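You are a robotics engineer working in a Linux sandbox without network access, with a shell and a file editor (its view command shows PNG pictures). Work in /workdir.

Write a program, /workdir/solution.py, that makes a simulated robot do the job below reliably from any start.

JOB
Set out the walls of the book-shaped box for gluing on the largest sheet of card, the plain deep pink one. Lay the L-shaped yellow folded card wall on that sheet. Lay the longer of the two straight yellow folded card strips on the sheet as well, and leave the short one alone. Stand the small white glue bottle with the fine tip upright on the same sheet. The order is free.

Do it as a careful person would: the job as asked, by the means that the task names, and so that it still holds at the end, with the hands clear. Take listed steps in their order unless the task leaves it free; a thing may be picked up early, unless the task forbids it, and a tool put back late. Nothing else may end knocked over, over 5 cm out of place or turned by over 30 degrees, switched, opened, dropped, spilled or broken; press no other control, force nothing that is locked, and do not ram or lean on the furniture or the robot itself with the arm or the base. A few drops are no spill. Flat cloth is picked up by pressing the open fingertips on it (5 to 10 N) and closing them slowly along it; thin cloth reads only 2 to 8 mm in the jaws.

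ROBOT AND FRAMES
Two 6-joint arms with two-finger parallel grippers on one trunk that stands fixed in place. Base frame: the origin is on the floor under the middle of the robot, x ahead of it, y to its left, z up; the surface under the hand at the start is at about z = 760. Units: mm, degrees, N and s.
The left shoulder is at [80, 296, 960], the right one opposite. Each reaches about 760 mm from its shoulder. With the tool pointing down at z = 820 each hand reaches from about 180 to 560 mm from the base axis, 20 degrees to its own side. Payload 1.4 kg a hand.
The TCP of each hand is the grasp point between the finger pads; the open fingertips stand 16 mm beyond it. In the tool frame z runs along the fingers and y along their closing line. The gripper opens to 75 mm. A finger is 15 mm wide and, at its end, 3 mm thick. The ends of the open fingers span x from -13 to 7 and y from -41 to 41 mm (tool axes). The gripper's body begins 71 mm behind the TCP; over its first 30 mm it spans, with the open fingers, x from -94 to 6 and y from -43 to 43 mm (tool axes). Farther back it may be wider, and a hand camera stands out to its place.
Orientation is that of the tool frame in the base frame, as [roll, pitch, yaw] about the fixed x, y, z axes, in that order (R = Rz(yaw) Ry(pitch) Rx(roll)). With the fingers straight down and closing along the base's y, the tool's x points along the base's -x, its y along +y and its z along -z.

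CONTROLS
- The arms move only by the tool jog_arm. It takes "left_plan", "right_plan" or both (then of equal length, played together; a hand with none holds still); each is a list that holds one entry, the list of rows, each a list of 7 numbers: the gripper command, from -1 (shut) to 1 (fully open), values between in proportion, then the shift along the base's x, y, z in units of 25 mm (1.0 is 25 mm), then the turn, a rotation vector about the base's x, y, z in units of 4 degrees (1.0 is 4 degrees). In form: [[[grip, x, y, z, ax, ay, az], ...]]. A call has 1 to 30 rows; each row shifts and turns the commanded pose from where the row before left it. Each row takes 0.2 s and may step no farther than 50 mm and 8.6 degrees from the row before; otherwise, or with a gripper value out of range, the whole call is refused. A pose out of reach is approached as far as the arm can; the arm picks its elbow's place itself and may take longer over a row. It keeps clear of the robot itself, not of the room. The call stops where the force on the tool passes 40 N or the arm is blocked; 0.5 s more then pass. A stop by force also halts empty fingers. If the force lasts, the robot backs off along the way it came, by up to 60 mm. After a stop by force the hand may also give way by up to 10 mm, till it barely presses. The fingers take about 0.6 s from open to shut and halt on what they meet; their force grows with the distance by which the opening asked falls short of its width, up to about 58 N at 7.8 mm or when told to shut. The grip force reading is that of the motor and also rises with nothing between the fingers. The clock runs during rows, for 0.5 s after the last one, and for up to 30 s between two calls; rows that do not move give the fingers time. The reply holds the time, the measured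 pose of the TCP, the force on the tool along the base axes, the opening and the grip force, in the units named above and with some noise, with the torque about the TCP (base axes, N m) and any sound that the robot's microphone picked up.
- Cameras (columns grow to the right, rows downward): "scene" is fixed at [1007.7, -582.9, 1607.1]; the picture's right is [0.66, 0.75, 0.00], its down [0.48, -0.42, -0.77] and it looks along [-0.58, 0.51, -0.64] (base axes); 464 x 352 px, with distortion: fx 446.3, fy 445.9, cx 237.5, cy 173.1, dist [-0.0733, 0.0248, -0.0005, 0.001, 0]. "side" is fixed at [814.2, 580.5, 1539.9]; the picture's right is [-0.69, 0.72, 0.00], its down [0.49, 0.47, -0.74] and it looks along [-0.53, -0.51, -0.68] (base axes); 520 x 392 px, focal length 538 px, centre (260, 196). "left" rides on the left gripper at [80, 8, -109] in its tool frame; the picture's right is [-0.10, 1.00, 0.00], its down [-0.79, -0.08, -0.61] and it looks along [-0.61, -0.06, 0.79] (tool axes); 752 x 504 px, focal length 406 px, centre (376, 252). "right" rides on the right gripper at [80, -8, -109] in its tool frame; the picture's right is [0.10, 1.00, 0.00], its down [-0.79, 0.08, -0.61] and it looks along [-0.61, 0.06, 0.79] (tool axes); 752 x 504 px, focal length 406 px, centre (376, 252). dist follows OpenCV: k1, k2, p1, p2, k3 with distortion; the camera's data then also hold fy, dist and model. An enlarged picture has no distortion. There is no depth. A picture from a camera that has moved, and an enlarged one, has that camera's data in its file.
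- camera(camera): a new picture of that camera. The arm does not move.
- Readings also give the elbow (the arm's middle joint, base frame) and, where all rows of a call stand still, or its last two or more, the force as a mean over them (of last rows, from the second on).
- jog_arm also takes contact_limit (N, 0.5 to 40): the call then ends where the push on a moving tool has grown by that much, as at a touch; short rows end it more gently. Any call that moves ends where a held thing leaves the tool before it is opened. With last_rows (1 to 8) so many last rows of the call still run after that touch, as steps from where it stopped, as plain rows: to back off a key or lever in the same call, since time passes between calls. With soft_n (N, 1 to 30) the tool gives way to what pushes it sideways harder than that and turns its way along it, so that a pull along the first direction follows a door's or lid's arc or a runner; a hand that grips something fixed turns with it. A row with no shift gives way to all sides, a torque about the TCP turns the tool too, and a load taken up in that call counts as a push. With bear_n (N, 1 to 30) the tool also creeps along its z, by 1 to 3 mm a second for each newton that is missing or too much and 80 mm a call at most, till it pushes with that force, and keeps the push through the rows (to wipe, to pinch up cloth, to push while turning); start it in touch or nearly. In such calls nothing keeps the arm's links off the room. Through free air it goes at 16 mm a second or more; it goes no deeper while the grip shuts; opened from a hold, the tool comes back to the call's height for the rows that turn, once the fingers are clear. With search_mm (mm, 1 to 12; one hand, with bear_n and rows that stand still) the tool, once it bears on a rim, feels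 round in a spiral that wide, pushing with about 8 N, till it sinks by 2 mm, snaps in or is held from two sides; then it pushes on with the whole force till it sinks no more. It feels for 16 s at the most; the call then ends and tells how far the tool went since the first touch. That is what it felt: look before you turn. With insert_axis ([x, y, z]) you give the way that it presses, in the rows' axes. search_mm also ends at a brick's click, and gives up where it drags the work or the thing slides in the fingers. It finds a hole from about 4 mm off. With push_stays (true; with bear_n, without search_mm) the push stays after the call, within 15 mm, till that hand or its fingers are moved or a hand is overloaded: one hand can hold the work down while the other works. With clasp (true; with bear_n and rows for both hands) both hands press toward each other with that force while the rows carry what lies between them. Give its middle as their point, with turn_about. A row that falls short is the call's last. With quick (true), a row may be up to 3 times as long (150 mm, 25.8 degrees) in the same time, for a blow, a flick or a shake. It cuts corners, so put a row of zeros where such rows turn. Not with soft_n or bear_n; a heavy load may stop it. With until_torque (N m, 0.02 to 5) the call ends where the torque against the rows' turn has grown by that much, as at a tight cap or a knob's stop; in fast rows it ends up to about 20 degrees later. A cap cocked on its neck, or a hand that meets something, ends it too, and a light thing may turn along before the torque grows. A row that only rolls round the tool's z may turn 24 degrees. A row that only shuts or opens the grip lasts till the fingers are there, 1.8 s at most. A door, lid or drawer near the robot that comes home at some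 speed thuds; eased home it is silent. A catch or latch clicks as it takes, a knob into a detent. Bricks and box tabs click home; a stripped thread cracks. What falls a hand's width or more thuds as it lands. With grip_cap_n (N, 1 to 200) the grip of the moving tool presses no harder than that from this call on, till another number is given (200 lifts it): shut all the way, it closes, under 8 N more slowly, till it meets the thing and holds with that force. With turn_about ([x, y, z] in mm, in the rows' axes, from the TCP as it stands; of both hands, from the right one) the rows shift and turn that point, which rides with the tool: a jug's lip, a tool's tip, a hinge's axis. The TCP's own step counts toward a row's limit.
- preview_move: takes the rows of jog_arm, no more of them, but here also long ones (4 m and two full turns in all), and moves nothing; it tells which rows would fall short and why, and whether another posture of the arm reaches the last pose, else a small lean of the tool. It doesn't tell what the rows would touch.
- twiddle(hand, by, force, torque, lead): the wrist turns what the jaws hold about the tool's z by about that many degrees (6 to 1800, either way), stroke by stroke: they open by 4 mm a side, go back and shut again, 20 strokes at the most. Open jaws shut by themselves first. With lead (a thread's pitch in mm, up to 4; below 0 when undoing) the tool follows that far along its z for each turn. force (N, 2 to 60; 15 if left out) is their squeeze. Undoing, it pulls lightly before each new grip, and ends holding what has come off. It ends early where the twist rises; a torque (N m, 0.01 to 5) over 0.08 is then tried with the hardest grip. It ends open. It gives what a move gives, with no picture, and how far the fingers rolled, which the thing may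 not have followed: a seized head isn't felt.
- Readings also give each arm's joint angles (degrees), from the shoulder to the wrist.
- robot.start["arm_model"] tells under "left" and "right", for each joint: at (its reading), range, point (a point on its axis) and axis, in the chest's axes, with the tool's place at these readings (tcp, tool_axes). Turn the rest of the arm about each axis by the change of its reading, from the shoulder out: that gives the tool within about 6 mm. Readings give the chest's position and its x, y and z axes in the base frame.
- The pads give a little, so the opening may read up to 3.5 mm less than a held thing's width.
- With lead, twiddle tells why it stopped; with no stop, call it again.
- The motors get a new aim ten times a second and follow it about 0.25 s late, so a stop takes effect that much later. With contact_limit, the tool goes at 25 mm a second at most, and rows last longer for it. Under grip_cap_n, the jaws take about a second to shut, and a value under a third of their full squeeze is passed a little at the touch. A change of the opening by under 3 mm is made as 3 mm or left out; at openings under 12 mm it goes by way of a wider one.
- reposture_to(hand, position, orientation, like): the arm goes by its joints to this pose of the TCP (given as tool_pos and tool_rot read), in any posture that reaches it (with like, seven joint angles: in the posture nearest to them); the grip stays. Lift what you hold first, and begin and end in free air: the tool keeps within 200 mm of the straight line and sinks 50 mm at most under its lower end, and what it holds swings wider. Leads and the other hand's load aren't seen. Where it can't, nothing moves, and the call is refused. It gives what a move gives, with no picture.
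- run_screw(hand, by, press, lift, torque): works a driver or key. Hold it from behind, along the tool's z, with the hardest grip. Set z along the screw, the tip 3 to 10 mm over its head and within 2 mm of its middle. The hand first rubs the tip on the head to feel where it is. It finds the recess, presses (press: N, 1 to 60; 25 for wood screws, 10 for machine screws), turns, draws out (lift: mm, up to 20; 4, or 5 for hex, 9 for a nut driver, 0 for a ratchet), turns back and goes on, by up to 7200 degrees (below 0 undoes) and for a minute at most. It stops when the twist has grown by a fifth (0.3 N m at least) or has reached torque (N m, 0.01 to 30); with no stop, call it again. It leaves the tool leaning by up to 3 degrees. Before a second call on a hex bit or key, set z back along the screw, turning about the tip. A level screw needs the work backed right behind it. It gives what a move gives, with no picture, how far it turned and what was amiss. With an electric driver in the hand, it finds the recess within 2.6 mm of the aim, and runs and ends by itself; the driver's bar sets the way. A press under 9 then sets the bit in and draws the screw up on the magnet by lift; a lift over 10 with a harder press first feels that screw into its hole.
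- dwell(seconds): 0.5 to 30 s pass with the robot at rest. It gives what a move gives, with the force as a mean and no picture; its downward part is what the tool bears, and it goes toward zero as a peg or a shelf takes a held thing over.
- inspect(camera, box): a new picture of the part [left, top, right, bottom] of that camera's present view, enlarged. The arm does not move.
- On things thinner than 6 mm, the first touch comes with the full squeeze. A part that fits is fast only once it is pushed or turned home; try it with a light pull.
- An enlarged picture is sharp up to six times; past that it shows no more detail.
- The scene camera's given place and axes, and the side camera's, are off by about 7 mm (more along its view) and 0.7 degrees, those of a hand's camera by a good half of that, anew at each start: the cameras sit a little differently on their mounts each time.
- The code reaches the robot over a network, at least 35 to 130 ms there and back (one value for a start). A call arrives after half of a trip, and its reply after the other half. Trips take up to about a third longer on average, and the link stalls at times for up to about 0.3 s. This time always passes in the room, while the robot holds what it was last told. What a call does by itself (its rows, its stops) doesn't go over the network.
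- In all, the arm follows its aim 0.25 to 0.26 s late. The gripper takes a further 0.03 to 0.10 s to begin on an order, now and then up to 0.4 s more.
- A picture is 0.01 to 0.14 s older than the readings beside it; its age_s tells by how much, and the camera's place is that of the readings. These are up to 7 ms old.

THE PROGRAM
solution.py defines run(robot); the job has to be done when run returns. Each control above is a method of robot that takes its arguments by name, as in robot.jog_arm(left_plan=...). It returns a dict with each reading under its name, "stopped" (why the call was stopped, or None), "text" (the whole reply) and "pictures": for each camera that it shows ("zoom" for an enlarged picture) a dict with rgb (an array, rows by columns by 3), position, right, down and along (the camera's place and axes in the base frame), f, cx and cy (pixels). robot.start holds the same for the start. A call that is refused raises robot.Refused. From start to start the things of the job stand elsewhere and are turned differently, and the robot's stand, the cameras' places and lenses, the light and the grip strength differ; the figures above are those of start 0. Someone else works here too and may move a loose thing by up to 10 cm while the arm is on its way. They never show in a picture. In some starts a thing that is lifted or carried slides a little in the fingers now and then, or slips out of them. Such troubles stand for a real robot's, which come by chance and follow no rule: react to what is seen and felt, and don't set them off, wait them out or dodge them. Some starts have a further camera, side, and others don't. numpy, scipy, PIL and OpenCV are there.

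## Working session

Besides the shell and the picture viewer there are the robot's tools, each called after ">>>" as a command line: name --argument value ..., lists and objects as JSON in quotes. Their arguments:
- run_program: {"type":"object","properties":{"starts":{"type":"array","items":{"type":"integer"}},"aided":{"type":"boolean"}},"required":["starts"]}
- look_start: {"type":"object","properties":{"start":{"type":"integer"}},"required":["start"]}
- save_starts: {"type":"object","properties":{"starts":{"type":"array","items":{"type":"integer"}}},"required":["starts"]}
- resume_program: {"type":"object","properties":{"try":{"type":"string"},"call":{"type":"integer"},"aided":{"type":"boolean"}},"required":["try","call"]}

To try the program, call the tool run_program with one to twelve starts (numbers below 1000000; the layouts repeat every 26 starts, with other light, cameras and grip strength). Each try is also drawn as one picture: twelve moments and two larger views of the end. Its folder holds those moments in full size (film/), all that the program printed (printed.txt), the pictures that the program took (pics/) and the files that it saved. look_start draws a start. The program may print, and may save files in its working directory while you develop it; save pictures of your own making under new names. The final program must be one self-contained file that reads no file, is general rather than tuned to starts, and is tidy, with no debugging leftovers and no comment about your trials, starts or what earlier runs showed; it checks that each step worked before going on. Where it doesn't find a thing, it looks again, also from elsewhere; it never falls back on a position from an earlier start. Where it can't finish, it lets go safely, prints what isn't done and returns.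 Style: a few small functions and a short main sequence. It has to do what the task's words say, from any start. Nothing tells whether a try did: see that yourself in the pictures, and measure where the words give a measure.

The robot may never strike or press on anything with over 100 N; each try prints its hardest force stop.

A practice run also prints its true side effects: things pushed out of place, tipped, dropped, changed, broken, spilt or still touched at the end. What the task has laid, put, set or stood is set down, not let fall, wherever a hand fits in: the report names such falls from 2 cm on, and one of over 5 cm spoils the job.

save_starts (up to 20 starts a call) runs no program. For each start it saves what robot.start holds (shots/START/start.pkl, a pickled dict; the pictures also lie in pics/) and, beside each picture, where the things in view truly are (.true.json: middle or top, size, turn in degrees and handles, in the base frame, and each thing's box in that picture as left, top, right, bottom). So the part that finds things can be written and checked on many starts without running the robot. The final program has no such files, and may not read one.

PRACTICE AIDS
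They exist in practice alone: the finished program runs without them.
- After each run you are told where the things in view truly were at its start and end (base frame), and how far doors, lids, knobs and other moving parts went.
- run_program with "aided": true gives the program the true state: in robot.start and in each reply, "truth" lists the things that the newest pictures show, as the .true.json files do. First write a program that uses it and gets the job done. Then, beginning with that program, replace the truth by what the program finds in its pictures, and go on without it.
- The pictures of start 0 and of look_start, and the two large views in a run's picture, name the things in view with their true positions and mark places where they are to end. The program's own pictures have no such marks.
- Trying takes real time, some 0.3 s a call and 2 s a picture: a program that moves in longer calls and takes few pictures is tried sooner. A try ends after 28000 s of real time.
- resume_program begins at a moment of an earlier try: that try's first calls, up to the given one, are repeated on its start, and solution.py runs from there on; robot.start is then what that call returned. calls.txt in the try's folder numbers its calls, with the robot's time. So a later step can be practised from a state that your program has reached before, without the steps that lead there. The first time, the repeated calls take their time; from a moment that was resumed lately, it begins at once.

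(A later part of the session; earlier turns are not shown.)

>>> run_program --starts '[15,16,20,25]' --aided true

```text
start 15: the program ran to its end; ended at 173 s after 118 calls; force stops 0; side effects: none; picture: runs/007_start15/film.png
truly, at the start (base frame, mm): folded card corner middle [357.0, -3.0, 769.0], turned -156.0 degrees; sheet of card middle [580.0, -150.0, 762.0], turned 0.0 degrees; long folded card strip middle [406.0, -178.0, 772.0], turned 0.0 degrees; fine-tip glue bottle middle [378.0, -210.0, 801.0], turned -137.0 degrees; yellow fold middle [317.0, -187.0, 782.0], turned to -0.1 degrees (shut -40.0, open 40.0); yellow fold middle [317.0, -184.0, 778.0], turned to -0.1 degrees (shut -40.0, open 40.0); yellow fold middle [317.0, -181.0, 775.0], turned to -0.1 degrees (shut -40.0, open 40.0); yellow fold middle [317.0, -178.0, 771.0], turned to -0.1 degrees (shut -40.0, open 40.0); yellow fold middle [400.0, -191.0, 787.0], turned to -0.0 degrees (shut -41.0, open 135.0); yellow fold middle [317.0, -174.0, 767.0], turned to -0.1 degrees (shut -40.0, open 40.0); yellow fold middle [406.0, -188.0, 783.0], turned to -0.0 degrees (shut -43.0, open 133.0); yellow fold middle [318.0, -170.0, 763.0], turned to 0.0 degrees (shut -40.0, open 40.0); yellow fold middle [406.0, -185.0, 780.0], turned to -0.0 degrees (shut -45.0, open 131.0); yellow fold middle [388.0, 77.0, 805.0], turned to 0.0 degrees (shut -9.0, open 23.0); yellow fold middle [406.0, -181.0, 776.0], turned to -0.5 degrees (shut -47.0, open 129.0); yellow fold middle [387.0, 78.0, 797.0], turned to 0.0 degrees (shut -7.0, open 15.0)
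truly, at the end (base frame, mm): folded card corner middle [590.0, -179.0, 771.0], turned 180.0 degrees; sheet of card middle [580.0, -150.0, 762.0], turned 0.0 degrees; long folded card strip middle [569.0, -115.0, 769.0], turned 60.0 degrees; fine-tip glue bottle middle [517.0, -54.0, 803.0], turned 163.0 degrees; yellow fold middle [278.0, 450.0, 765.0], turned to 0.0 degrees (shut -67.0, open 109.0); yellow fold middle [293.0, 507.0, 765.0], turned to -0.0 degrees (shut -40.0, open 40.0); yellow fold middle [286.0, 450.0, 765.0], turned to 0.0 degrees (shut -67.0, open 109.0); yellow fold middle [293.0, 450.0, 765.0], turned to -0.0 degrees (shut -67.0, open 109.0); yellow fold middle [307.0, 507.0, 765.0], turned to -0.0 degrees (shut -40.0, open 40.0); short folded card strip middle [300.0, 450.0, 765.0], turned -90.0 degrees; yellow fold middle [307.0, 450.0, 765.0], turned to 0.0 degrees (shut -67.0, open 109.0); yellow fold middle [322.0, 507.0, 765.0], turned to -0.0 degrees (shut -40.0, open 40.0); yellow fold middle [314.0, 450.0, 765.0], turned to -0.0 degrees (shut -67.0, open 109.0); yellow fold middle [322.0, 450.0, 765.0], turned to 0.0 degrees (shut -67.0, open 109.0); yellow fold middle [329.0, 450.0, 765.0], turned to 0.0 degrees (shut -67.0, open 109.0)
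truly, parts that move: yellow fold turns from -40 (shut) to 40 (open) degrees: -0.1 at the start, -0.1 to -0.1 on the way, -0.1 at the end; yellow fold turns from -40 (shut) to 40 (open) degrees: -0.1 at the start, -0.1 to -0.1 on the way, -0.1 at the end; yellow fold turns from -41 (shut) to 135 (open) degrees: -0 at the start, -0 to -0 on the way, -0 at the end; yellow fold turns from -40 (shut) to 40 (open) degrees: -0.1 at the start, -0.1 to 0 on the way, 0 at the end; yellow fold turns from -43 (shut) to 133 (open) degrees: -0 at the start, -0 to -0 on the way, -0 at the end; yellow fold turns from -45 (shut) to 131 (open) degrees: -0 at the start, -0 to -0 on the way, -0 at the end; yellow fold turns from -9 (shut) to 23 (open) degrees: 0 at the start, 0 to 0 on the way, 0 at the end; yellow fold turns from -47 (shut) to 129 (open) degrees: -0.5 at the start, -0.5 to -0.5 on the way, -0.5 at the end
calib [ 6.014e+02 -1.462e+02  3.000e-01] [0.9 0.7 0.7 1.2 0.7 0.8 0.9 0.9 0.9] {'right': array([ 0.1,  0.1, -0.2, -4.3,  0.9, -3.2]), 'left': array([ 1. ,  0.5, -0.2, -2.2,  0.6,  0.2])} {'scene': array([ 9. , -0.1, 10. , -0.3,  1. , -0.4]), 'right': array([-1.3,  3.3,  0.8, -0.1,  0. , -0.1]), 'left': array([ 1.1,  4.9,  4.4, -0.2, -0.1, -0.1]), 'side': array([-3.1,  4.2, -6. , -0.8, -0.4,  0. ])}
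true sheet [ 580. -150.    0.]
bottle right [ 0.  0. 17. 90.] 25.0 [536.78501146 -50.53278876 300.33951587] 2.119814
  at grasp [-0.4 -0.7 -1.1 -0.2 -0.4] [0.4, 1.0, -1.7]
  shut 26.0 5.8 [0.5, 1.0, -0.1]
  lifted 56 26.0
  carried 26.0
  at spot [ 1.000e-01 -0.000e+00  1.700e+00 -3.601e+02 -1.000e-01] [1.3, 0.5, 1.2] 26.0
  result {'name': 'fine-tip glue bottle', 'centre': [517.0, -54.0, 803.0], 'size': [27.0, 27.0, 82.0], 'yaw': 163.0, 'tilt': 0, 'foot_top_z': [762.0, 844.0]}
strip right [-15.    0.    2.5   0. ] 31.0 [ 591.16330404 -114.21168083   60.33951587] 1.286241
  at grasp [-0.2 -0.5 -1.4 -0.  -0.1] [-3.5, -0.9, 1.8]
  shut 1.3 25.6 [-1.1, 0.0, 2.4]
  lifted 18 1.3
  carried 1.3
  at spot [-0.7  0.2 -0.1  0.  -0.1] [3.4, 0.8, 1.5] 1.3
  result {'name': 'long folded card strip', 'centre': [569.0, -115.0, 769.0], 'size': [165.0, 12.0, 6.0], 'yaw': 60.0, 'tilt': 95, 'foot_top_z': [763.0, 775.0]}
wall right [-20.   83.5   4.  180. ] 31.0 [ 611.54219355 -178.0920445   180.33951587] 0.7737972
  at grasp [ 0.1 -0.2 -0.3  0.2  0.2] [2.6, 1.9, 1.9]
  shut 11.7 19.0 [0.2, -0.8, 2.0]
  lifted 100 11.7
  carried 11.7
  at spot [-1.000e-01 -2.000e-01 -3.000e-01 -3.602e+02  2.000e-01] [7.7, -0.2, 1.9] 11.7
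  result {'name': 'folded card corner', 'centre': [590.0, -179.0, 771.0], 'size': [130.0, 181.0, 18.0], 'yaw': 180.0, 'tilt': 0, 'foot_top_z': [762.0, 780.0]}

start 16: the program ran to its end; ended at 179 s after 122 calls; force stops 0; side effects: none; picture: runs/007_start16/film.png
truly, at the start (base frame, mm): folded card corner middle [527.0, 105.0, 769.0], turned -45.0 degrees; sheet of card middle [622.0, -127.0, 762.0], turned -45.0 degrees; long folded card strip middle [473.0, -31.0, 768.0], turned -45.0 degrees; fine-tip glue bottle middle [357.0, 13.0, 801.0], turned -75.0 degrees; card blank middle [329.0, -343.0, 760.0], turned -133.0 degrees; yellow fold middle [455.0, -40.0, 767.0], turned to -0.0 degrees (shut -41.0, open 135.0); yellow fold middle [463.0, -41.0, 768.0], turned to -0.0 degrees (shut -43.0, open 133.0); yellow fold middle [466.0, -38.0, 768.0], turned to -0.0 degrees (shut -45.0, open 131.0); yellow fold middle [470.0, -34.0, 768.0], turned to -0.5 degrees (shut -47.0, open 129.0); yellow fold middle [477.0, -27.0, 768.0], turned to -0.0 degrees (shut -49.0, open 127.0); yellow fold middle [481.0, -23.0, 768.0], turned to -1.7 degrees (shut -51.0, open 125.0); yellow fold middle [478.0, -16.0, 768.0], turned to -2.6 degrees (shut -25.0, open 151.0); yellow fold middle [403.0, 25.0, 766.0], turned to -0.1 degrees (shut -40.0, open 40.0); yellow fold middle [410.0, 32.0, 767.0], turned to -0.1 degrees (shut -40.0, open 40.0); yellow fold middle [418.0, 40.0, 767.0], turned to 0.0 degrees (shut -40.0, open 40.0); yellow fold middle [442.0, 106.0, 805.0], turned to 0.0 degrees (shut -9.0, open 23.0)
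truly, at the end (base frame, mm): folded card corner middle [642.0, -96.0, 771.0], turned -44.0 degrees; sheet of card middle [622.0, -128.0, 762.0], turned -45.0 degrees; long folded card strip middle [612.0, -136.0, 769.0], turned 30.0 degrees; fine-tip glue bottle middle [580.0, -241.0, 803.0], turned -90.0 degrees; card blank middle [85.0, -608.0, 760.0], turned -141.0 degrees; art brush middle [205.0, -728.0, 765.0], turned -63.0 degrees; eraser middle [346.0, -629.0, 766.0], turned -105.0 degrees; card blank middle [329.0, -343.0, 760.0], turned -133.0 degrees; wiping cloth middle [428.0, -502.0, 761.0], its own corners [[428.0, -381.0, 763.0], [310.0, -499.0, 761.0], [427.0, -619.0, 762.0], [545.0, -500.0, 761.0]], 100% lying open; pencil middle [364.0, -746.0, 764.0], turned -127.0 degrees
truly, parts that move: yellow fold turns from -41 (shut) to 135 (open) degrees: -0 at the start, -0 to -0 on the way, -0 at the end; yellow fold turns from -43 (shut) to 133 (open) degrees: -0 at the start, -0 to -0 on the way, -0 at the end; yellow fold turns from -45 (shut) to 131 (open) degrees: -0 at the start, -0 to -0 on the way, 0 at the end; yellow fold turns from -47 (shut) to 129 (open) degrees: -0.5 at the start, -0.5 to -0.5 on the way, -0.5 at the end; yellow fold turns from -49 (shut) to 127 (open) degrees: -0 at the start, -0 to -0 on the way, -0 at the end; yellow fold turns from -51 (shut) to 125 (open) degrees: -1.7 at the start, -1.7 to -1.7 on the way, -1.7 at the end; yellow fold turns from -25 (shut) to 151 (open) degrees: -2.6 at the start, -2.6 to -2.6 on the way, -2.6 at the end; yellow fold turns from -40 (shut) to 40 (open) degrees: -0.1 at the start, -0.1 to 0 on the way, 0 at the end
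calib [ 640.7 -128.   -44.6] [0.7 0.6 0.7 1.1 0.7 0.8 1.2 0.6 1. ] {'right': array([ 0.5, -0. , -0.2, -3.4, -1.6,  0.3]), 'left': array([ 0.9,  0.5, -0.3, -2.5, -1.4,  0. ])} {'scene': array([ -1.7,   6.2, -17.5,  -0.2,  -0.9,  -0.3]), 'right': array([ 3.6,  2.3, -6.6,  0.1,  0.1, -0. ]), 'left': array([ 1.3,  1. ,  4.5, -0.2,  0.5,  0.2]), 'side': array([ 3.6,  3.9, -9.4, -0.2,  0.5, -0.4])}
true sheet [ 622. -127.  -45.]
bottle right [ 0.  0. 17. 15.] 25.0 [ 596.2601889  -241.49080517  -14.56459852] 2.6531558
  at grasp [ 0.3 -0.  -0.1  0.2 -0.1] [-0.7, -1.3, 1.5]
  shut 26.0 12.2 [-1.2, -0.8, 1.7]
  lifted 30 26.0
  carried 26.0
  at spot [ 0.  -0.3 -0.3  0.1  0.2] [2.8, 0.4, 0.9] 26.0
  result {'name': 'fine-tip glue bottle', 'centre': [580.0, -240.0, 803.0], 'size': [27.0, 27.0, 82.0], 'yaw': -90.0, 'tilt': 0, 'foot_top_z': [762.0, 844.0]}
strip right [0.  0.  2.5 0. ] 37.0 [ 629.42656671 -139.41244614   30.43540148] 2.2488728
  at grasp [-0.1 -0.  -1.  -0.  -0.1] [-3.4, -3.7, 2.8]
  shut 1.6 7.7 [-3.5, -4.5, 1.6]
  lifted 18 1.6
  carried 1.6
  at spot [ 0.2 -0.9  0.5  0.3 -0.1] [-2.8, -0.4, 1.5] 1.6
  result {'name': 'long folded card strip', 'centre': [612.0, -136.0, 769.0], 'size': [165.0, 12.0, 6.0], 'yaw': 30.0, 'tilt': 95, 'foot_top_z': [763.0, 775.0]}
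wall right [-58.5 -15.    4.   90. ] 37.0 [655.99179124 -99.19721943 -44.56459852] 1.4371744
  at grasp [-0.7 -0.5 -1.7  0.1 -0. ] [-4.4, -4.3, 1.2]
  shut 11.8 5.5 [-0.5, -0.5, 2.3]
  lifted 18 11.5
  carried 11.5
  at spot [0.8 0.2 0.6 0.3 0.4] [-1.4, -0.7, 2.4] 11.5
  result {'name': 'folded card corner', 'centre': [642.0, -96.0, 771.0], 'size': [130.0, 181.0, 18.0], 'yaw': -44.0, 'tilt': 0, 'foot_top_z': [762.0, 780.0]}

start 20: the program crashed; ended at 104 s after 74 calls; force stops 0; side effects: glue bottle is still touched; picture: runs/007_start20/film.png
truly, at the start (base frame, mm): folded card corner middle [454.0, 239.0, 769.0], turned 22.0 degrees; sheet of card middle [680.0, 0.0, 762.0], turned 0.0 degrees; long folded card strip middle [506.0, -37.0, 768.0], turned 0.0 degrees; fine-tip glue bottle middle [441.0, -267.0, 801.0], turned -142.0 degrees; yellow fold middle [417.0, -53.0, 766.0], turned to 0.0 degrees (shut -40.0, open 40.0); yellow fold middle [417.0, -48.0, 766.0], turned to -0.1 degrees (shut -40.0, open 40.0); yellow fold middle [417.0, -43.0, 767.0], turned to -0.1 degrees (shut -40.0, open 40.0); yellow fold middle [417.0, -37.0, 767.0], turned to -0.1 degrees (shut -40.0, open 40.0); yellow fold middle [417.0, -32.0, 767.0], turned to -0.0 degrees (shut -40.0, open 40.0); yellow fold middle [417.0, -27.0, 767.0], turned to 0.0 degrees (shut -40.0, open 40.0); yellow fold middle [500.0, -57.0, 767.0], turned to -0.0 degrees (shut -41.0, open 135.0); yellow fold middle [507.0, -52.0, 768.0], turned to -0.0 degrees (shut -43.0, open 133.0); yellow fold middle [506.0, -47.0, 768.0], turned to -0.0 degrees (shut -45.0, open 131.0); yellow fold middle [506.0, -42.0, 768.0], turned to -0.5 degrees (shut -47.0, open 129.0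); yellow fold middle [506.0, -32.0, 768.0], turned to -0.0 degrees (shut -49.0, open 127.0); yellow fold middle [500.0, -24.0, 768.0], turned to -2.6 degrees (shut -25.0, open 151.0)
truly, at the end (base frame, mm): folded card corner middle [454.0, 239.0, 769.0], turned 22.0 degrees; sheet of card middle [679.0, 0.0, 762.0], turned 0.0 degrees; long folded card strip middle [682.0, -107.0, 769.0], turned 1.0 degrees; fine-tip glue bottle middle [438.0, -265.0, 802.0], turned -155.0 degrees; card blank middle [625.0, -360.0, 760.0], turned -88.0 degrees; yellow fold middle [593.0, -122.0, 769.0], turned to -0.0 degrees (shut -40.0, open 40.0); yellow fold middle [593.0, -113.0, 769.0], turned to 0.0 degrees (shut -40.0, open 40.0); yellow fold middle [593.0, -104.0, 769.0], turned to 0.0 degrees (shut -40.0, open 40.0); yellow fold middle [676.0, -125.0, 769.0], turned to -5.0 degrees (shut -41.0, open 135.0); yellow fold middle [682.0, -121.0, 769.0], turned to -6.2 degrees (shut -43.0, open 133.0); yellow fold middle [682.0, -117.0, 769.0], turned to -5.2 degrees (shut -45.0, open 131.0); yellow fold middle [682.0, -112.0, 769.0], turned to -6.0 degrees (shut -47.0, open 129.0); yellow fold middle [675.0, -95.0, 769.0], turned to -4.1 degrees (shut -25.0, open 151.0); yellow fold middle [682.0, -103.0, 769.0], turned to -5.6 degrees (shut -49.0, open 127.0); yellow fold middle [682.0, -98.0, 769.0], turned to -5.3 degrees (shut -51.0, open 125.0); yellow fold middle [386.0, 543.0, 765.0], turned to 0.0 degrees (shut -40.0, open 40.0)
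truly, parts that move: yellow fold turns from -40 (shut) to 40 (open) degrees: 0 at the start, -0.1 to 0 on the way, 0 at the end; yellow fold turns from -40 (shut) to 40 (open) degrees: -0.1 at the start, -0.1 to -0.1 on the way, -0.1 at the end; yellow fold turns from -40 (shut) to 40 (open) degrees: -0 at the start, -0 to -0 on the way, 0 at the end; yellow fold turns from -41 (shut) to 135 (open) degrees: -0 at the start, -0 to -0 on the way, -0 at the end; yellow fold turns from -43 (shut) to 133 (open) degrees: -0 at the start, -0 to -0 on the way, -0 at the end; yellow fold turns from -45 (shut) to 131 (open) degrees: -0 at the start, -0 to -0 on the way, -0 at the end; yellow fold turns from -47 (shut) to 129 (open) degrees: -0.5 at the start, -0.5 to -0.5 on the way, -0.5 at the end; yellow fold turns from -49 (shut) to 127 (open) degrees: -0 at the start, -0 to -0 on the way, -0 at the end
calib [ 6.958e+02 -4.500e+00 -1.000e-01] [0.8 0.8 0.8 0.9 1.  0.7 0.9 1. ] {'right': array([ 0. ,  0.1,  0.1, -2.2, -1.7,  0.3]), 'left': array([-0.4, -0.2,  0.5, -4.1,  0.4,  1.4])} {'scene': array([-4.4,  1.6, -7.6, -0.2, -0.4, -0.1]), 'right': array([ 4.1,  0.5,  2.3, -0.1,  0.3,  0.1]), 'left': array([-3.6,  2.6,  1.5,  0.1,  0.1,  0.2]), 'side': array([ 1.1,  2.7, -7.2, -0.6,  0.3,  0.2])}
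true sheet [680.   0.   0.]
strip right [-60.    0.    2.5   0. ] 37.0 [ 6.95657696e+02 -1.16497172e+02 -9.60000932e-02] 6.2168612
  at grasp [-1.2  0.2 -0.3  0.   0.1] [0.0, 0.2, 2.5]
  shut 0.9 29.3 [-0.8, -0.8, 1.4]
  lifted 18 0.9
  carried 0.9
  at spot [-0.2 -0.   1.  -0.   0. ] [1.2, 0.7, 2.5] 0.9
  result {'name': 'long folded card strip', 'centre': [682.0, -107.0, 769.0], 'size': [165.0, 12.0, 6.0], 'yaw': 1.0, 'tilt': 95, 'foot_top_z': [763.0, 775.0]}
bottle right [  0.   0.  17. 315.] 37.0 [630.73821227 -68.38833094  59.90399991] 4.805547
  at grasp [-4.0e-01 -1.0e-01 -7.0e-01 -3.6e+02 -2.0e-01] [-0.1, 0.8, 0.6]
  shut 26.0 6.7 [-0.2, 1.3, 0.3]
Traceback (most recent call last):
  File "solution.py", line 818, in run
    put(rig, move, posts_of([T[n] for n in names + done if n != name]))
    ~~~^^^^^^^^^^^^^^^^^^^^^^^^^^^^^^^^^^^^^^^^^^^^^^^^^^^^^^^^^^^^^^^^
  File "solution.py", line 741, in put
    arm.reach(raised(arm.hand(), height), 10.0, 4)
    ~~~~~~~~~^^^^^^^^^^^^^^^^^^^^^^^^^^^^^^^^^^^^^
  File "solution.py", line 253, in reach
    self.move(target, step)
    ~~~~~~~~~^^^^^^^^^^^^^^
  File "solution.py", line 248, in move
    raise Trouble(f"the {self.side} hand was stopped: {stopped}")
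<run_path>.Trouble: the right hand was stopped: stopped in row 6 (right hand): the held thing left the tool; the commanded pose is now the measured one

start 25: the program ran to its end; ended at 188 s after 119 calls; force stops 0; side effects: none; picture: runs/007_start25/film.png
truly, at the start (base frame, mm): folded card corner middle [293.0, -38.0, 769.0], turned 3.0 degrees; sheet of card middle [530.0, -150.0, 762.0], turned 0.0 degrees; long folded card strip middle [356.0, -187.0, 768.0], turned 0.0 degrees; fine-tip glue bottle middle [229.0, -312.0, 801.0], turned -48.0 degrees; yellow fold middle [294.0, 44.0, 791.0], turned to 0.0 degrees (shut -8.0, open 21.0); yellow fold middle [331.0, 46.0, 801.0], turned to 0.0 degrees (shut -8.0, open 21.0); yellow fold middle [295.0, 44.0, 786.0], turned to 0.0 degrees (shut -6.0, open 14.0); yellow fold middle [333.0, 45.0, 793.0], turned to 0.0 degrees (shut -6.0, open 14.0); yellow fold middle [257.0, 43.0, 782.0], turned to 0.0 degrees (shut -5.0, open 16.0); yellow fold middle [296.0, 44.0, 780.0], turned to 0.0 degrees (shut -6.0, open 12.0); yellow fold middle [232.0, 6.0, 782.0], turned to 0.0 degrees (shut -4.0, open 15.0); yellow fold middle [334.0, 46.0, 785.0], turned to 0.0 degrees (shut -6.0, open 12.0); yellow fold middle [296.0, 44.0, 775.0], turned to 0.0 degrees (shut -5.0, open 10.0); yellow fold middle [232.0, 6.0, 780.0], turned to 0.0 degrees (shut -6.0, open 14.0); yellow fold middle [234.0, -48.0, 794.0], turned to 0.0 degrees (shut -9.0, open 23.0); yellow fold middle [296.0, 44.0, 770.0], turned to 0.0 degrees (shut -5.0, open 9.0)
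truly, at the end (base frame, mm): folded card corner middle [531.0, -216.0, 771.0], turned 91.0 degrees; sheet of card middle [528.0, -150.0, 762.0], turned 0.0 degrees; long folded card strip middle [541.0, -131.0, 769.0], turned 75.0 degrees; fine-tip glue bottle middle [471.0, -89.0, 803.0], turned 74.0 degrees; yellow fold middle [236.0, 507.0, 765.0], turned to 0.0 degrees (shut -40.0, open 40.0); yellow fold middle [228.0, 450.0, 765.0], turned to 0.0 degrees (shut -67.0, open 109.0); yellow fold middle [243.0, 507.0, 765.0], turned to -0.0 degrees (shut -40.0, open 40.0); yellow fold middle [236.0, 450.0, 765.0], turned to 0.0 degrees (shut -67.0, open 109.0); yellow fold middle [250.0, 507.0, 765.0], turned to 0.0 degrees (shut -40.0, open 40.0); yellow fold middle [243.0, 450.0, 765.0], turned to -0.0 degrees (shut -67.0, open 109.0); yellow fold middle [257.0, 507.0, 765.0], turned to -0.0 degrees (shut -40.0, open 40.0); short folded card strip middle [250.0, 450.0, 765.0], turned -90.0 degrees; yellow fold middle [257.0, 450.0, 765.0], turned to 0.0 degrees (shut -67.0, open 109.0); yellow fold middle [264.0, 450.0, 765.0], turned to -0.0 degrees (shut -67.0, open 109.0); yellow fold middle [272.0, 507.0, 765.0], turned to -0.0 degrees (shut -40.0, open 40.0); yellow fold middle [272.0, 450.0, 765.0], turned to 0.0 degrees (shut -67.0, open 109.0)
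truly, parts that move: yellow fold turns from -8 (shut) to 21 (open) degrees: 0 at the start, 0 to 0 on the way, 0 at the end; yellow fold turns from -8 (shut) to 21 (open) degrees: 0 at the start, 0 to 0 on the way, 0 at the end; yellow fold turns from -6 (shut) to 14 (open) degrees: 0 at the start, 0 to 0 on the way, 0 at the end; yellow fold turns from -6 (shut) to 14 (open) degrees: 0 at the start, 0 to 0 on the way, 0 at the end; yellow fold turns from -5 (shut) to 16 (open) degrees: 0 at the start, 0 to 0 on the way, 0 at the end; yellow fold turns from -6 (shut) to 12 (open) degrees: 0 at the start, 0 to 0 on the way, 0 at the end; yellow fold turns from -4 (shut) to 15 (open) degrees: 0 at the start, 0 to 0 on the way, 0 at the end; yellow fold turns from -6 (shut) to 12 (open) degrees: 0 at the start, 0 to 0 on the way, 0 at the end
calib [ 5.301e+02 -1.475e+02  1.000e-01] [0.8 0.7 0.8 0.9 0.8 0.6 1.1 0.6 0.8 1. ] {'right': array([ 1.2, -0.6,  0.9, -0.3, -1.9, -1.2]), 'left': array([ 2.2,  0.2,  1.2,  1.9, -2.6,  1.5])} {'scene': array([-0.6,  2.2, -7. , -0.6, -0.4,  0.2]), 'right': array([-0.2, -0.8, -1.3, -0. , -0. , -0.1]), 'left': array([-0.8, -4. ,  3.4,  0. ,  0.2,  0.1]), 'side': array([ 0.7, -0.6,  2.6,  0.2, -0. , -0.2])}
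true sheet [ 530. -150.    0.]
strip right [0.  0.  2.5 0. ] 18.0 [ 540.03304866 -131.47188444   75.07748781] 9.717835
  at grasp [-2.7 -0.9 -1.2  0.1 -0.6] [-1.9, -0.9, -0.6]
  shut 1.6 8.2 [-1.7, -0.9, -0.8]
  lifted 18 1.6
  carried 1.6
  at spot [ 0.4 -0.2  0.3  0.   0.2] [-2.4, -0.6, 0.8] 1.6
  result {'name': 'long folded card strip', 'centre': [541.0, -131.0, 769.0], 'size': [165.0, 12.0, 6.0], 'yaw': 75.0, 'tilt': 95, 'foot_top_z': [763.0, 775.0]}
wall right [ 0.  83.5  4.   0. ] 0.0 [ 528.14125299 -211.48804028   90.07748781] 9.381572
  at grasp [-0.5  0.6  1.1  0.1 -0.1] [-0.4, 0.5, 1.9]
  shut 12.0 4.0 [-1.7, -1.2, 2.0]
  lifted 30 12.0
  carried 12.0
  at spot [ 0.6 -0.4 -0.1  0.1 -0.1] [-0.7, 0.3, 1.8] 12.0
  result {'name': 'folded card corner', 'centre': [531.0, -216.0, 771.0], 'size': [130.0, 181.0, 18.0], 'yaw': 91.0, 'tilt': 0, 'foot_top_z': [762.0, 780.0]}
bottle right [ 0.  0. 17.  0.] 0.0 [463.96820215 -83.57471202 120.07748781] 2.860387
  at grasp [ 0.8 -0.3 -0.5  0.2 -0.1] [0.5, 1.2, 1.9]
  shut 25.9 12.1 [2.3, -0.7, -0.7]
  lifted 72 25.9
  carried 25.9
  at spot [ 0.7  0.9  0.1  0.2 -0. ] [6.6, 3.7, 1.7] 25.9
  result {'name': 'fine-tip glue bottle', 'centre': [471.0, -89.0, 803.0], 'size': [27.0, 27.0, 82.0], 'yaw': 74.0, 'tilt': 0, 'foot_top_z': [762.0, 844.0]}
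```

```bash
cd /workdir && ls && cat build.sh && cat src/0_head.py src/1_shapes.py src/2_arm.py
```

```text
aided.py
build.sh
core.py
dev.py
exp1.py
kin.py
mont.py
pics
runs
shots
showlog.py
solution.py
src
start0
summ.py
t.py
t2.py
tile.py
tplan.py
truth.py
v
#!/bin/sh
cd /workdir; cat src/[0-9]_*.py > core.py; cat core.py "$@" > solution.py
"""Set out the L-shaped wall, the long strip and the glue bottle on the pink sheet.

Both arms are first calibrated on the edges of the sheet. Then, thing by thing, the desk is
surveyed, a grasp and a spot are planned, and the thing is moved and looked at again.
Units are mm and degrees. A thing's pose is (x, y, yaw); a hand's pose is (x, y, z, heading,
pitch): the fingers lean by pitch toward the heading and close across it.
"""
from collections import namedtuple
from itertools import combinations, permutations, product

import cv2
import numpy as np
from scipy.optimize import least_squares
from scipy.spatial.transform import Rotation

TABLE = 760.0
SHEET_Z = 762.0
SHEET_HALF = np.array([105.0, 148.5])
UP = np.array([0.0, 0.0, 1.0])
OPEN = 75.0
FINGERTIP = 16.0


class Trouble(Exception):
    """A step did not work, and the things have to be looked at anew."""


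# ---------------------------------------------------------------- geometry

def wrap(angle, period=360.0):
    return (angle + period / 2) % period - period / 2


def unit(yaw):
    a = np.radians(yaw)
    return np.stack([np.cos(a), np.sin(a), 0 * a], -1)


def turn(vector):
    return cv2.Rodrigues(np.radians(vector))[0]


def placed(points, pose):
    """Points of a thing's own frame in the base frame; poses and points broadcast."""
    pose = np.asarray(pose, float)
    c, s = np.cos(np.radians(pose[..., 2])), np.sin(np.radians(pose[..., 2]))
    x, y = points[..., 0], points[..., 1]
    rest = [points[..., i] for i in range(2, points.shape[-1])]
    return np.stack(np.broadcast_arrays(pose[..., 0] + c * x - s * y, pose[..., 1] + s * x + c * y, *rest), -1)


def relative(points, pose):
    """The inverse of placed, for one pose."""
    shift = np.zeros(points.shape[-1])
    shift[:2] = pose[:2]
    return placed(points - shift, (0, 0, -pose[2]))


def frame(hand):
    """Place and axes of the tool for hand poses."""
    heading, pitch = hand[..., 3], np.radians(hand[..., 4])[..., None]
    ahead, c, s = unit(heading), np.cos(pitch), np.sin(pitch)
    return hand[..., :3], np.stack([-c * ahead - s * UP, unit(heading + 90.0), s * ahead - c * UP], -1)


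def box(xs, ys, zs):
    return np.array(list(product(xs, ys, zs)), float)


# ---------------------------------------------------------------- the things

# parts: convex pieces that make the outline. posts: upright cylinders (x, y, height, radius) that
# fill the thing. grasps: (x, y, z, heading). turns: yaws under which it looks the same.
# opening: of the jaws before and after the grasp. held: least and most width in the jaws.
Shape = namedtuple("Shape", "name parts posts grasps turns opening held squeeze")
Thing = namedtuple("Thing", "shape pose")


def posts(first, last, count):
    return np.linspace(np.array(first, float), np.array(last, float), count)


def wall_shape():
    long_leg = np.vstack([box((-65, -52), [90], (0, 19)), box((-65, -52), [-90], (0, 54))])
    short_leg = np.vstack([box([-65], (77, 90), (0, 19)), box([65], (77, 90), (0, 48))])
    filled = np.vstack([posts((-58, 83, 21, 9), (-58, -84, 56, 9), 12), posts((-43, 83, 25, 9), (59, 83, 50, 9), 8)])
    grasps = [(-58.5, 90 - s, 4, h) for s in (45, 65, 85, 105) for h in (90, -90)]
    grasps += [(s - 65, 83.5, 4, h) for s in (45, 65) for h in (0, 180)]
    return Shape("L-shaped wall", [long_leg, short_leg], filled, np.array(grasps, float), [0], 40, (7, 20), 6)


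def strip_shape(width, height):
    filled = np.vstack([posts((-83, y, height, 8), (83, y, height, 8), 12) for y in {8 - width / 2, width / 2 - 8}])
    grasps = np.array([(s, 0, 2.5, 0) for s in range(-60, 61, 15)], float)
    body = box((-90, 90), (-width / 2, width / 2), (0, height))
    return Shape("long strip", [body], filled, grasps, [0, 180], width + 24, (1, 22), 6)


def bottle_parts():
    def ring(radius, z):
        return unit(np.arange(0.0, 360.0, 22.5)) * radius + z * UP
    profile = [[(12.5, 0), (13.5, 2), (13.5, 40), (12, 45), (8, 49)], [(8.5, 48), (8.5, 59)], [(4.5, 59), (2, 71)]]
    return [np.vstack([ring(*point) for point in piece]) for piece in profile]


def bottle_shape():
    filled = np.array([(0, 0, 47, 14), (0, 0, 61, 9), (0, 0, 83, 4)], float)
    return Shape("glue bottle", bottle_parts(), filled, np.array([(0, 0, 17, 0)], float),
                 list(range(0, 360, 15)), 56, (20, 31), 10)


WALL = wall_shape()
STRIP = strip_shape(40, 13)
STRIP_ON_EDGE = strip_shape(16, 38)
BOTTLE = bottle_shape()


# ---------------------------------------------------------------- the arms

class Kinematics:
    """Closed-form joint angles of one arm, with the sizes from the robot's own model."""

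    def __init__(self, model, chest):
        point, tcp = np.array(model["point"]) + chest, np.array(model["tcp"]) + chest
        axes = np.array(model["tool_axes"]).T
        self.base = np.array([*point[0][:2], point[1][2]])
        self.offset = np.linalg.norm(point[1] - self.base)
        wrist = point[6] + axes[:, 2] * ((point[5] - point[6]) @ axes[:, 2])
        self.wrist = (wrist - tcp) @ axes
        self.links = [np.linalg.norm(v) for v in (point[3] - point[1], point[4] - point[3], wrist - point[4])]
        used = [0, 1, 3, 4, 5, 6]
        angles, _, pivots, _ = self.solve(tcp, axes)
        self.sign = np.sign((np.array(model["axis"])[used] * pivots).sum(1))
        self.zero = np.array(model["at"])[used] - self.sign * angles
        self.range = np.array(model["range"])[used]

    def solve(self, place, axes):
        """Angles, points and axes of the six joints, and the reach that is left over."""
        upper, fore, last = self.links
        wrist, z = place + axes @ self.wrist, axes[..., 2]
        rel = wrist - self.base
        yaw = np.arctan2(rel[..., 1], rel[..., 0])
        out, side = unit(np.degrees(yaw)), unit(np.degrees(yaw) + 90.0)

        def along(angle):
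            return out * np.sin(angle)[..., None] + UP * np.cos(angle)[..., None]

        tip = np.arctan2((z * out).sum(-1), z[..., 2])
        r, h = (rel * out).sum(-1) - self.offset - last * np.sin(tip), rel[..., 2] - last * np.cos(tip)
        span = np.hypot(r, h)
        lift = np.arctan2(r, h) - np.arccos(np.clip((upper**2 + span**2 - fore**2) / (2 * upper * span), -1, 1))
        bend = np.arccos(np.clip((span**2 - upper**2 - fore**2) / (2 * upper * fore), -1, 1))
        swing = np.arcsin(np.clip((z * side).sum(-1), -1, 1))
        pivot = along(tip - np.pi / 2)
        roll = np.arctan2(-(pivot * axes[..., 1]).sum(-1), (pivot * axes[..., 0]).sum(-1))
        angles = np.degrees(np.stack([yaw, lift, bend, tip - lift - bend, swing, roll], -1))
        shoulder = self.base + self.offset * out
        points = [self.base, shoulder, shoulder + upper * along(lift), wrist - last * along(tip), wrist, wrist]
        return angles, points, [UP, side, side, side, pivot, z], upper + fore - span

    def room(self, hand):
        """How far hand poses are from the arm's limits; below zero they are not to be used."""
        angles, _, _, slack = self.solve(*frame(hand))
        middle = self.range.mean(1)
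        beyond = np.abs(wrap(self.sign * angles + self.zero - middle)) - (self.range[:, 1] - middle)
        return np.minimum(-beyond.max(-1) - 10.0, slack - 12.0)

    def path(self, start, end, fractions):
        """Hand poses between two others, sweeping round the arm's base."""
        def polar(hand):
            x, y = hand[..., 0] - self.base[0], hand[..., 1] - self.base[1]
            bearing = np.degrees(np.arctan2(y, x))
            return np.stack([np.hypot(x, y), bearing, hand[..., 2], wrap(hand[..., 3] - bearing), hand[..., 4]], -1)
        a, b = polar(start)[..., None, :], polar(end)[..., None, :]
        radius, bearing, z, heading, pitch = np.moveaxis(a + (b - a) * fractions[:, None], -1, 0)
        x, y, _ = np.moveaxis(self.base + radius[..., None] * unit(bearing), -1, 0)
        return np.stack([x, y, z, heading + bearing, pitch], -1)


def bent(place, axes, points, pivots, offsets):
    """The tool's place and axes when the joints stand off their readings by these offsets."""
    for point, pivot, offset in zip(points[::-1], pivots[::-1], offsets[::-1]):
        rotation = turn(pivot * offset)
        place, axes = point + rotation @ (place - point), rotation @ axes
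    return place, axes


class Arm:
    """Moves one hand to true poses, allowing for the calibrated joint offsets."""

    def __init__(self, rig, side):
        self.rig, self.side = rig, side
        self.kin = Kinematics(rig.reply["arm_model"][side], np.array(rig.reply["chest position"]))
        self.outward = np.sign(self.kin.base[1])
        self.offsets = np.zeros(6)
        self.opening = OPEN

    @property
    def width(self):
        return self.rig.reply[self.side + "_width"]

    def reading(self):
        angles = self.rig.reply[self.side + "_tool_rot"]
        axes = Rotation.from_euler("xyz", angles, degrees=True).as_matrix()
        return np.array(self.rig.reply[self.side + "_tool_pos"]), axes

    def true_frame(self, reading=None):
        reading = reading or self.reading()
        return bent(*reading, *self.kin.solve(*reading)[1:3], self.offsets)

    def hand(self):
        place, axes = self.true_frame()
        heading = np.degrees(np.arctan2(-axes[0, 1], axes[1, 1]))
        return np.array([*place, heading, np.degrees(np.arctan2(-axes[2, 0], -axes[2, 2]))])

    def reading_for(self, hand):
        place, axes = want = frame(hand)
        for _ in range(3):
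            got = self.true_frame((place, axes))
            place, axes = place + want[0] - got[0], want[1] @ got[1].T @ axes
        return place, axes

    def jog(self, rows, **options):
        """Plays rows of (shift, turn); tells why they were stopped, if they were."""
        grip = 2 * self.opening / OPEN - 1
        rows = [[grip, *(np.array(row[:3]) / 25), *(np.array(row[3:]) / 4)] for row in rows]
        for first in range(0, len(rows), 30):
            plan = {self.side + "_plan": [np.round(rows[first:first + 30], 4).tolist()]}
            self.rig.reply = self.rig.robot.jog_arm(**plan, **options)
            if self.rig.reply["stopped"]:
                return self.rig.reply["stopped"]
        return None

    def move(self, target, step=30.0):
        """Goes to a pose, starting and stopping gently, at about step mm a row."""
        start = self.hand()
        coarse = self.kin.path(start, target, np.linspace(0, 1, 9))
        change = np.abs(np.diff(coarse, axis=0))
        length = max(np.linalg.norm(change[:, :3], axis=1).sum(), 6 * np.hypot(*change[:, 3:].sum(0)))
        count = int(length / step) + 1 + 2 * (length > step)
        speed = np.minimum(np.minimum(np.arange(count), np.arange(count)[::-1]) + 1, 3)
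        poses = self.kin.path(start, target, np.cumsum(speed) / speed.sum())
        frames = [self.reading()] + [self.reading_for(pose) for pose in poses]
        rows = [[*(q - p), *Rotation.from_matrix(b @ a.T).as_rotvec(degrees=True)]
                for (p, a), (q, b) in zip(frames, frames[1:])]
        stopped = self.jog(rows)
        if stopped:
            raise Trouble(f"the {self.side} hand was stopped: {stopped}")

    def reach(self, target, step=30.0, tolerance=1.5):
        """Goes to a pose and takes up what the soft joints leave short."""
        for _ in range(4):
            self.move(target, step)
            if np.linalg.norm(self.hand()[:3] - target[:3]) < tolerance:
                break

    def grip(self, opening, rows=1, **options):
        """Changes the opening, in as many steps as there are rows."""
        openings = np.linspace(self.width, opening, rows + 1)[1:].clip(0, OPEN)
        plan = [[2 * value / OPEN - 1, 0, 0, 0, 0, 0, 0] for value in [*openings, opening]]
        self.opening = opening
        self.rig.reply = self.rig.robot.jog_arm(**{self.side + "_plan": [plan]}, **options)

    def rise(self, z, step=30.0):
        hand = self.hand()
        if hand[2] < z - 5:
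            self.move(np.array([*hand[:2], z, *hand[3:]]), step)

    def park(self):
        """Swings out to the side, clear of the desk's things and of the cameras' view."""
        target = np.array([*(self.kin.base + 215 * unit(80 * self.outward))[:2], 970, 80 * self.outward, 10])
        if np.linalg.norm(self.hand()[:3] - target[:3]) > 30:
            self.rise(TRAVEL_Z)
            self.move(target, 38.0)


TRAVEL_Z = 885.0
```

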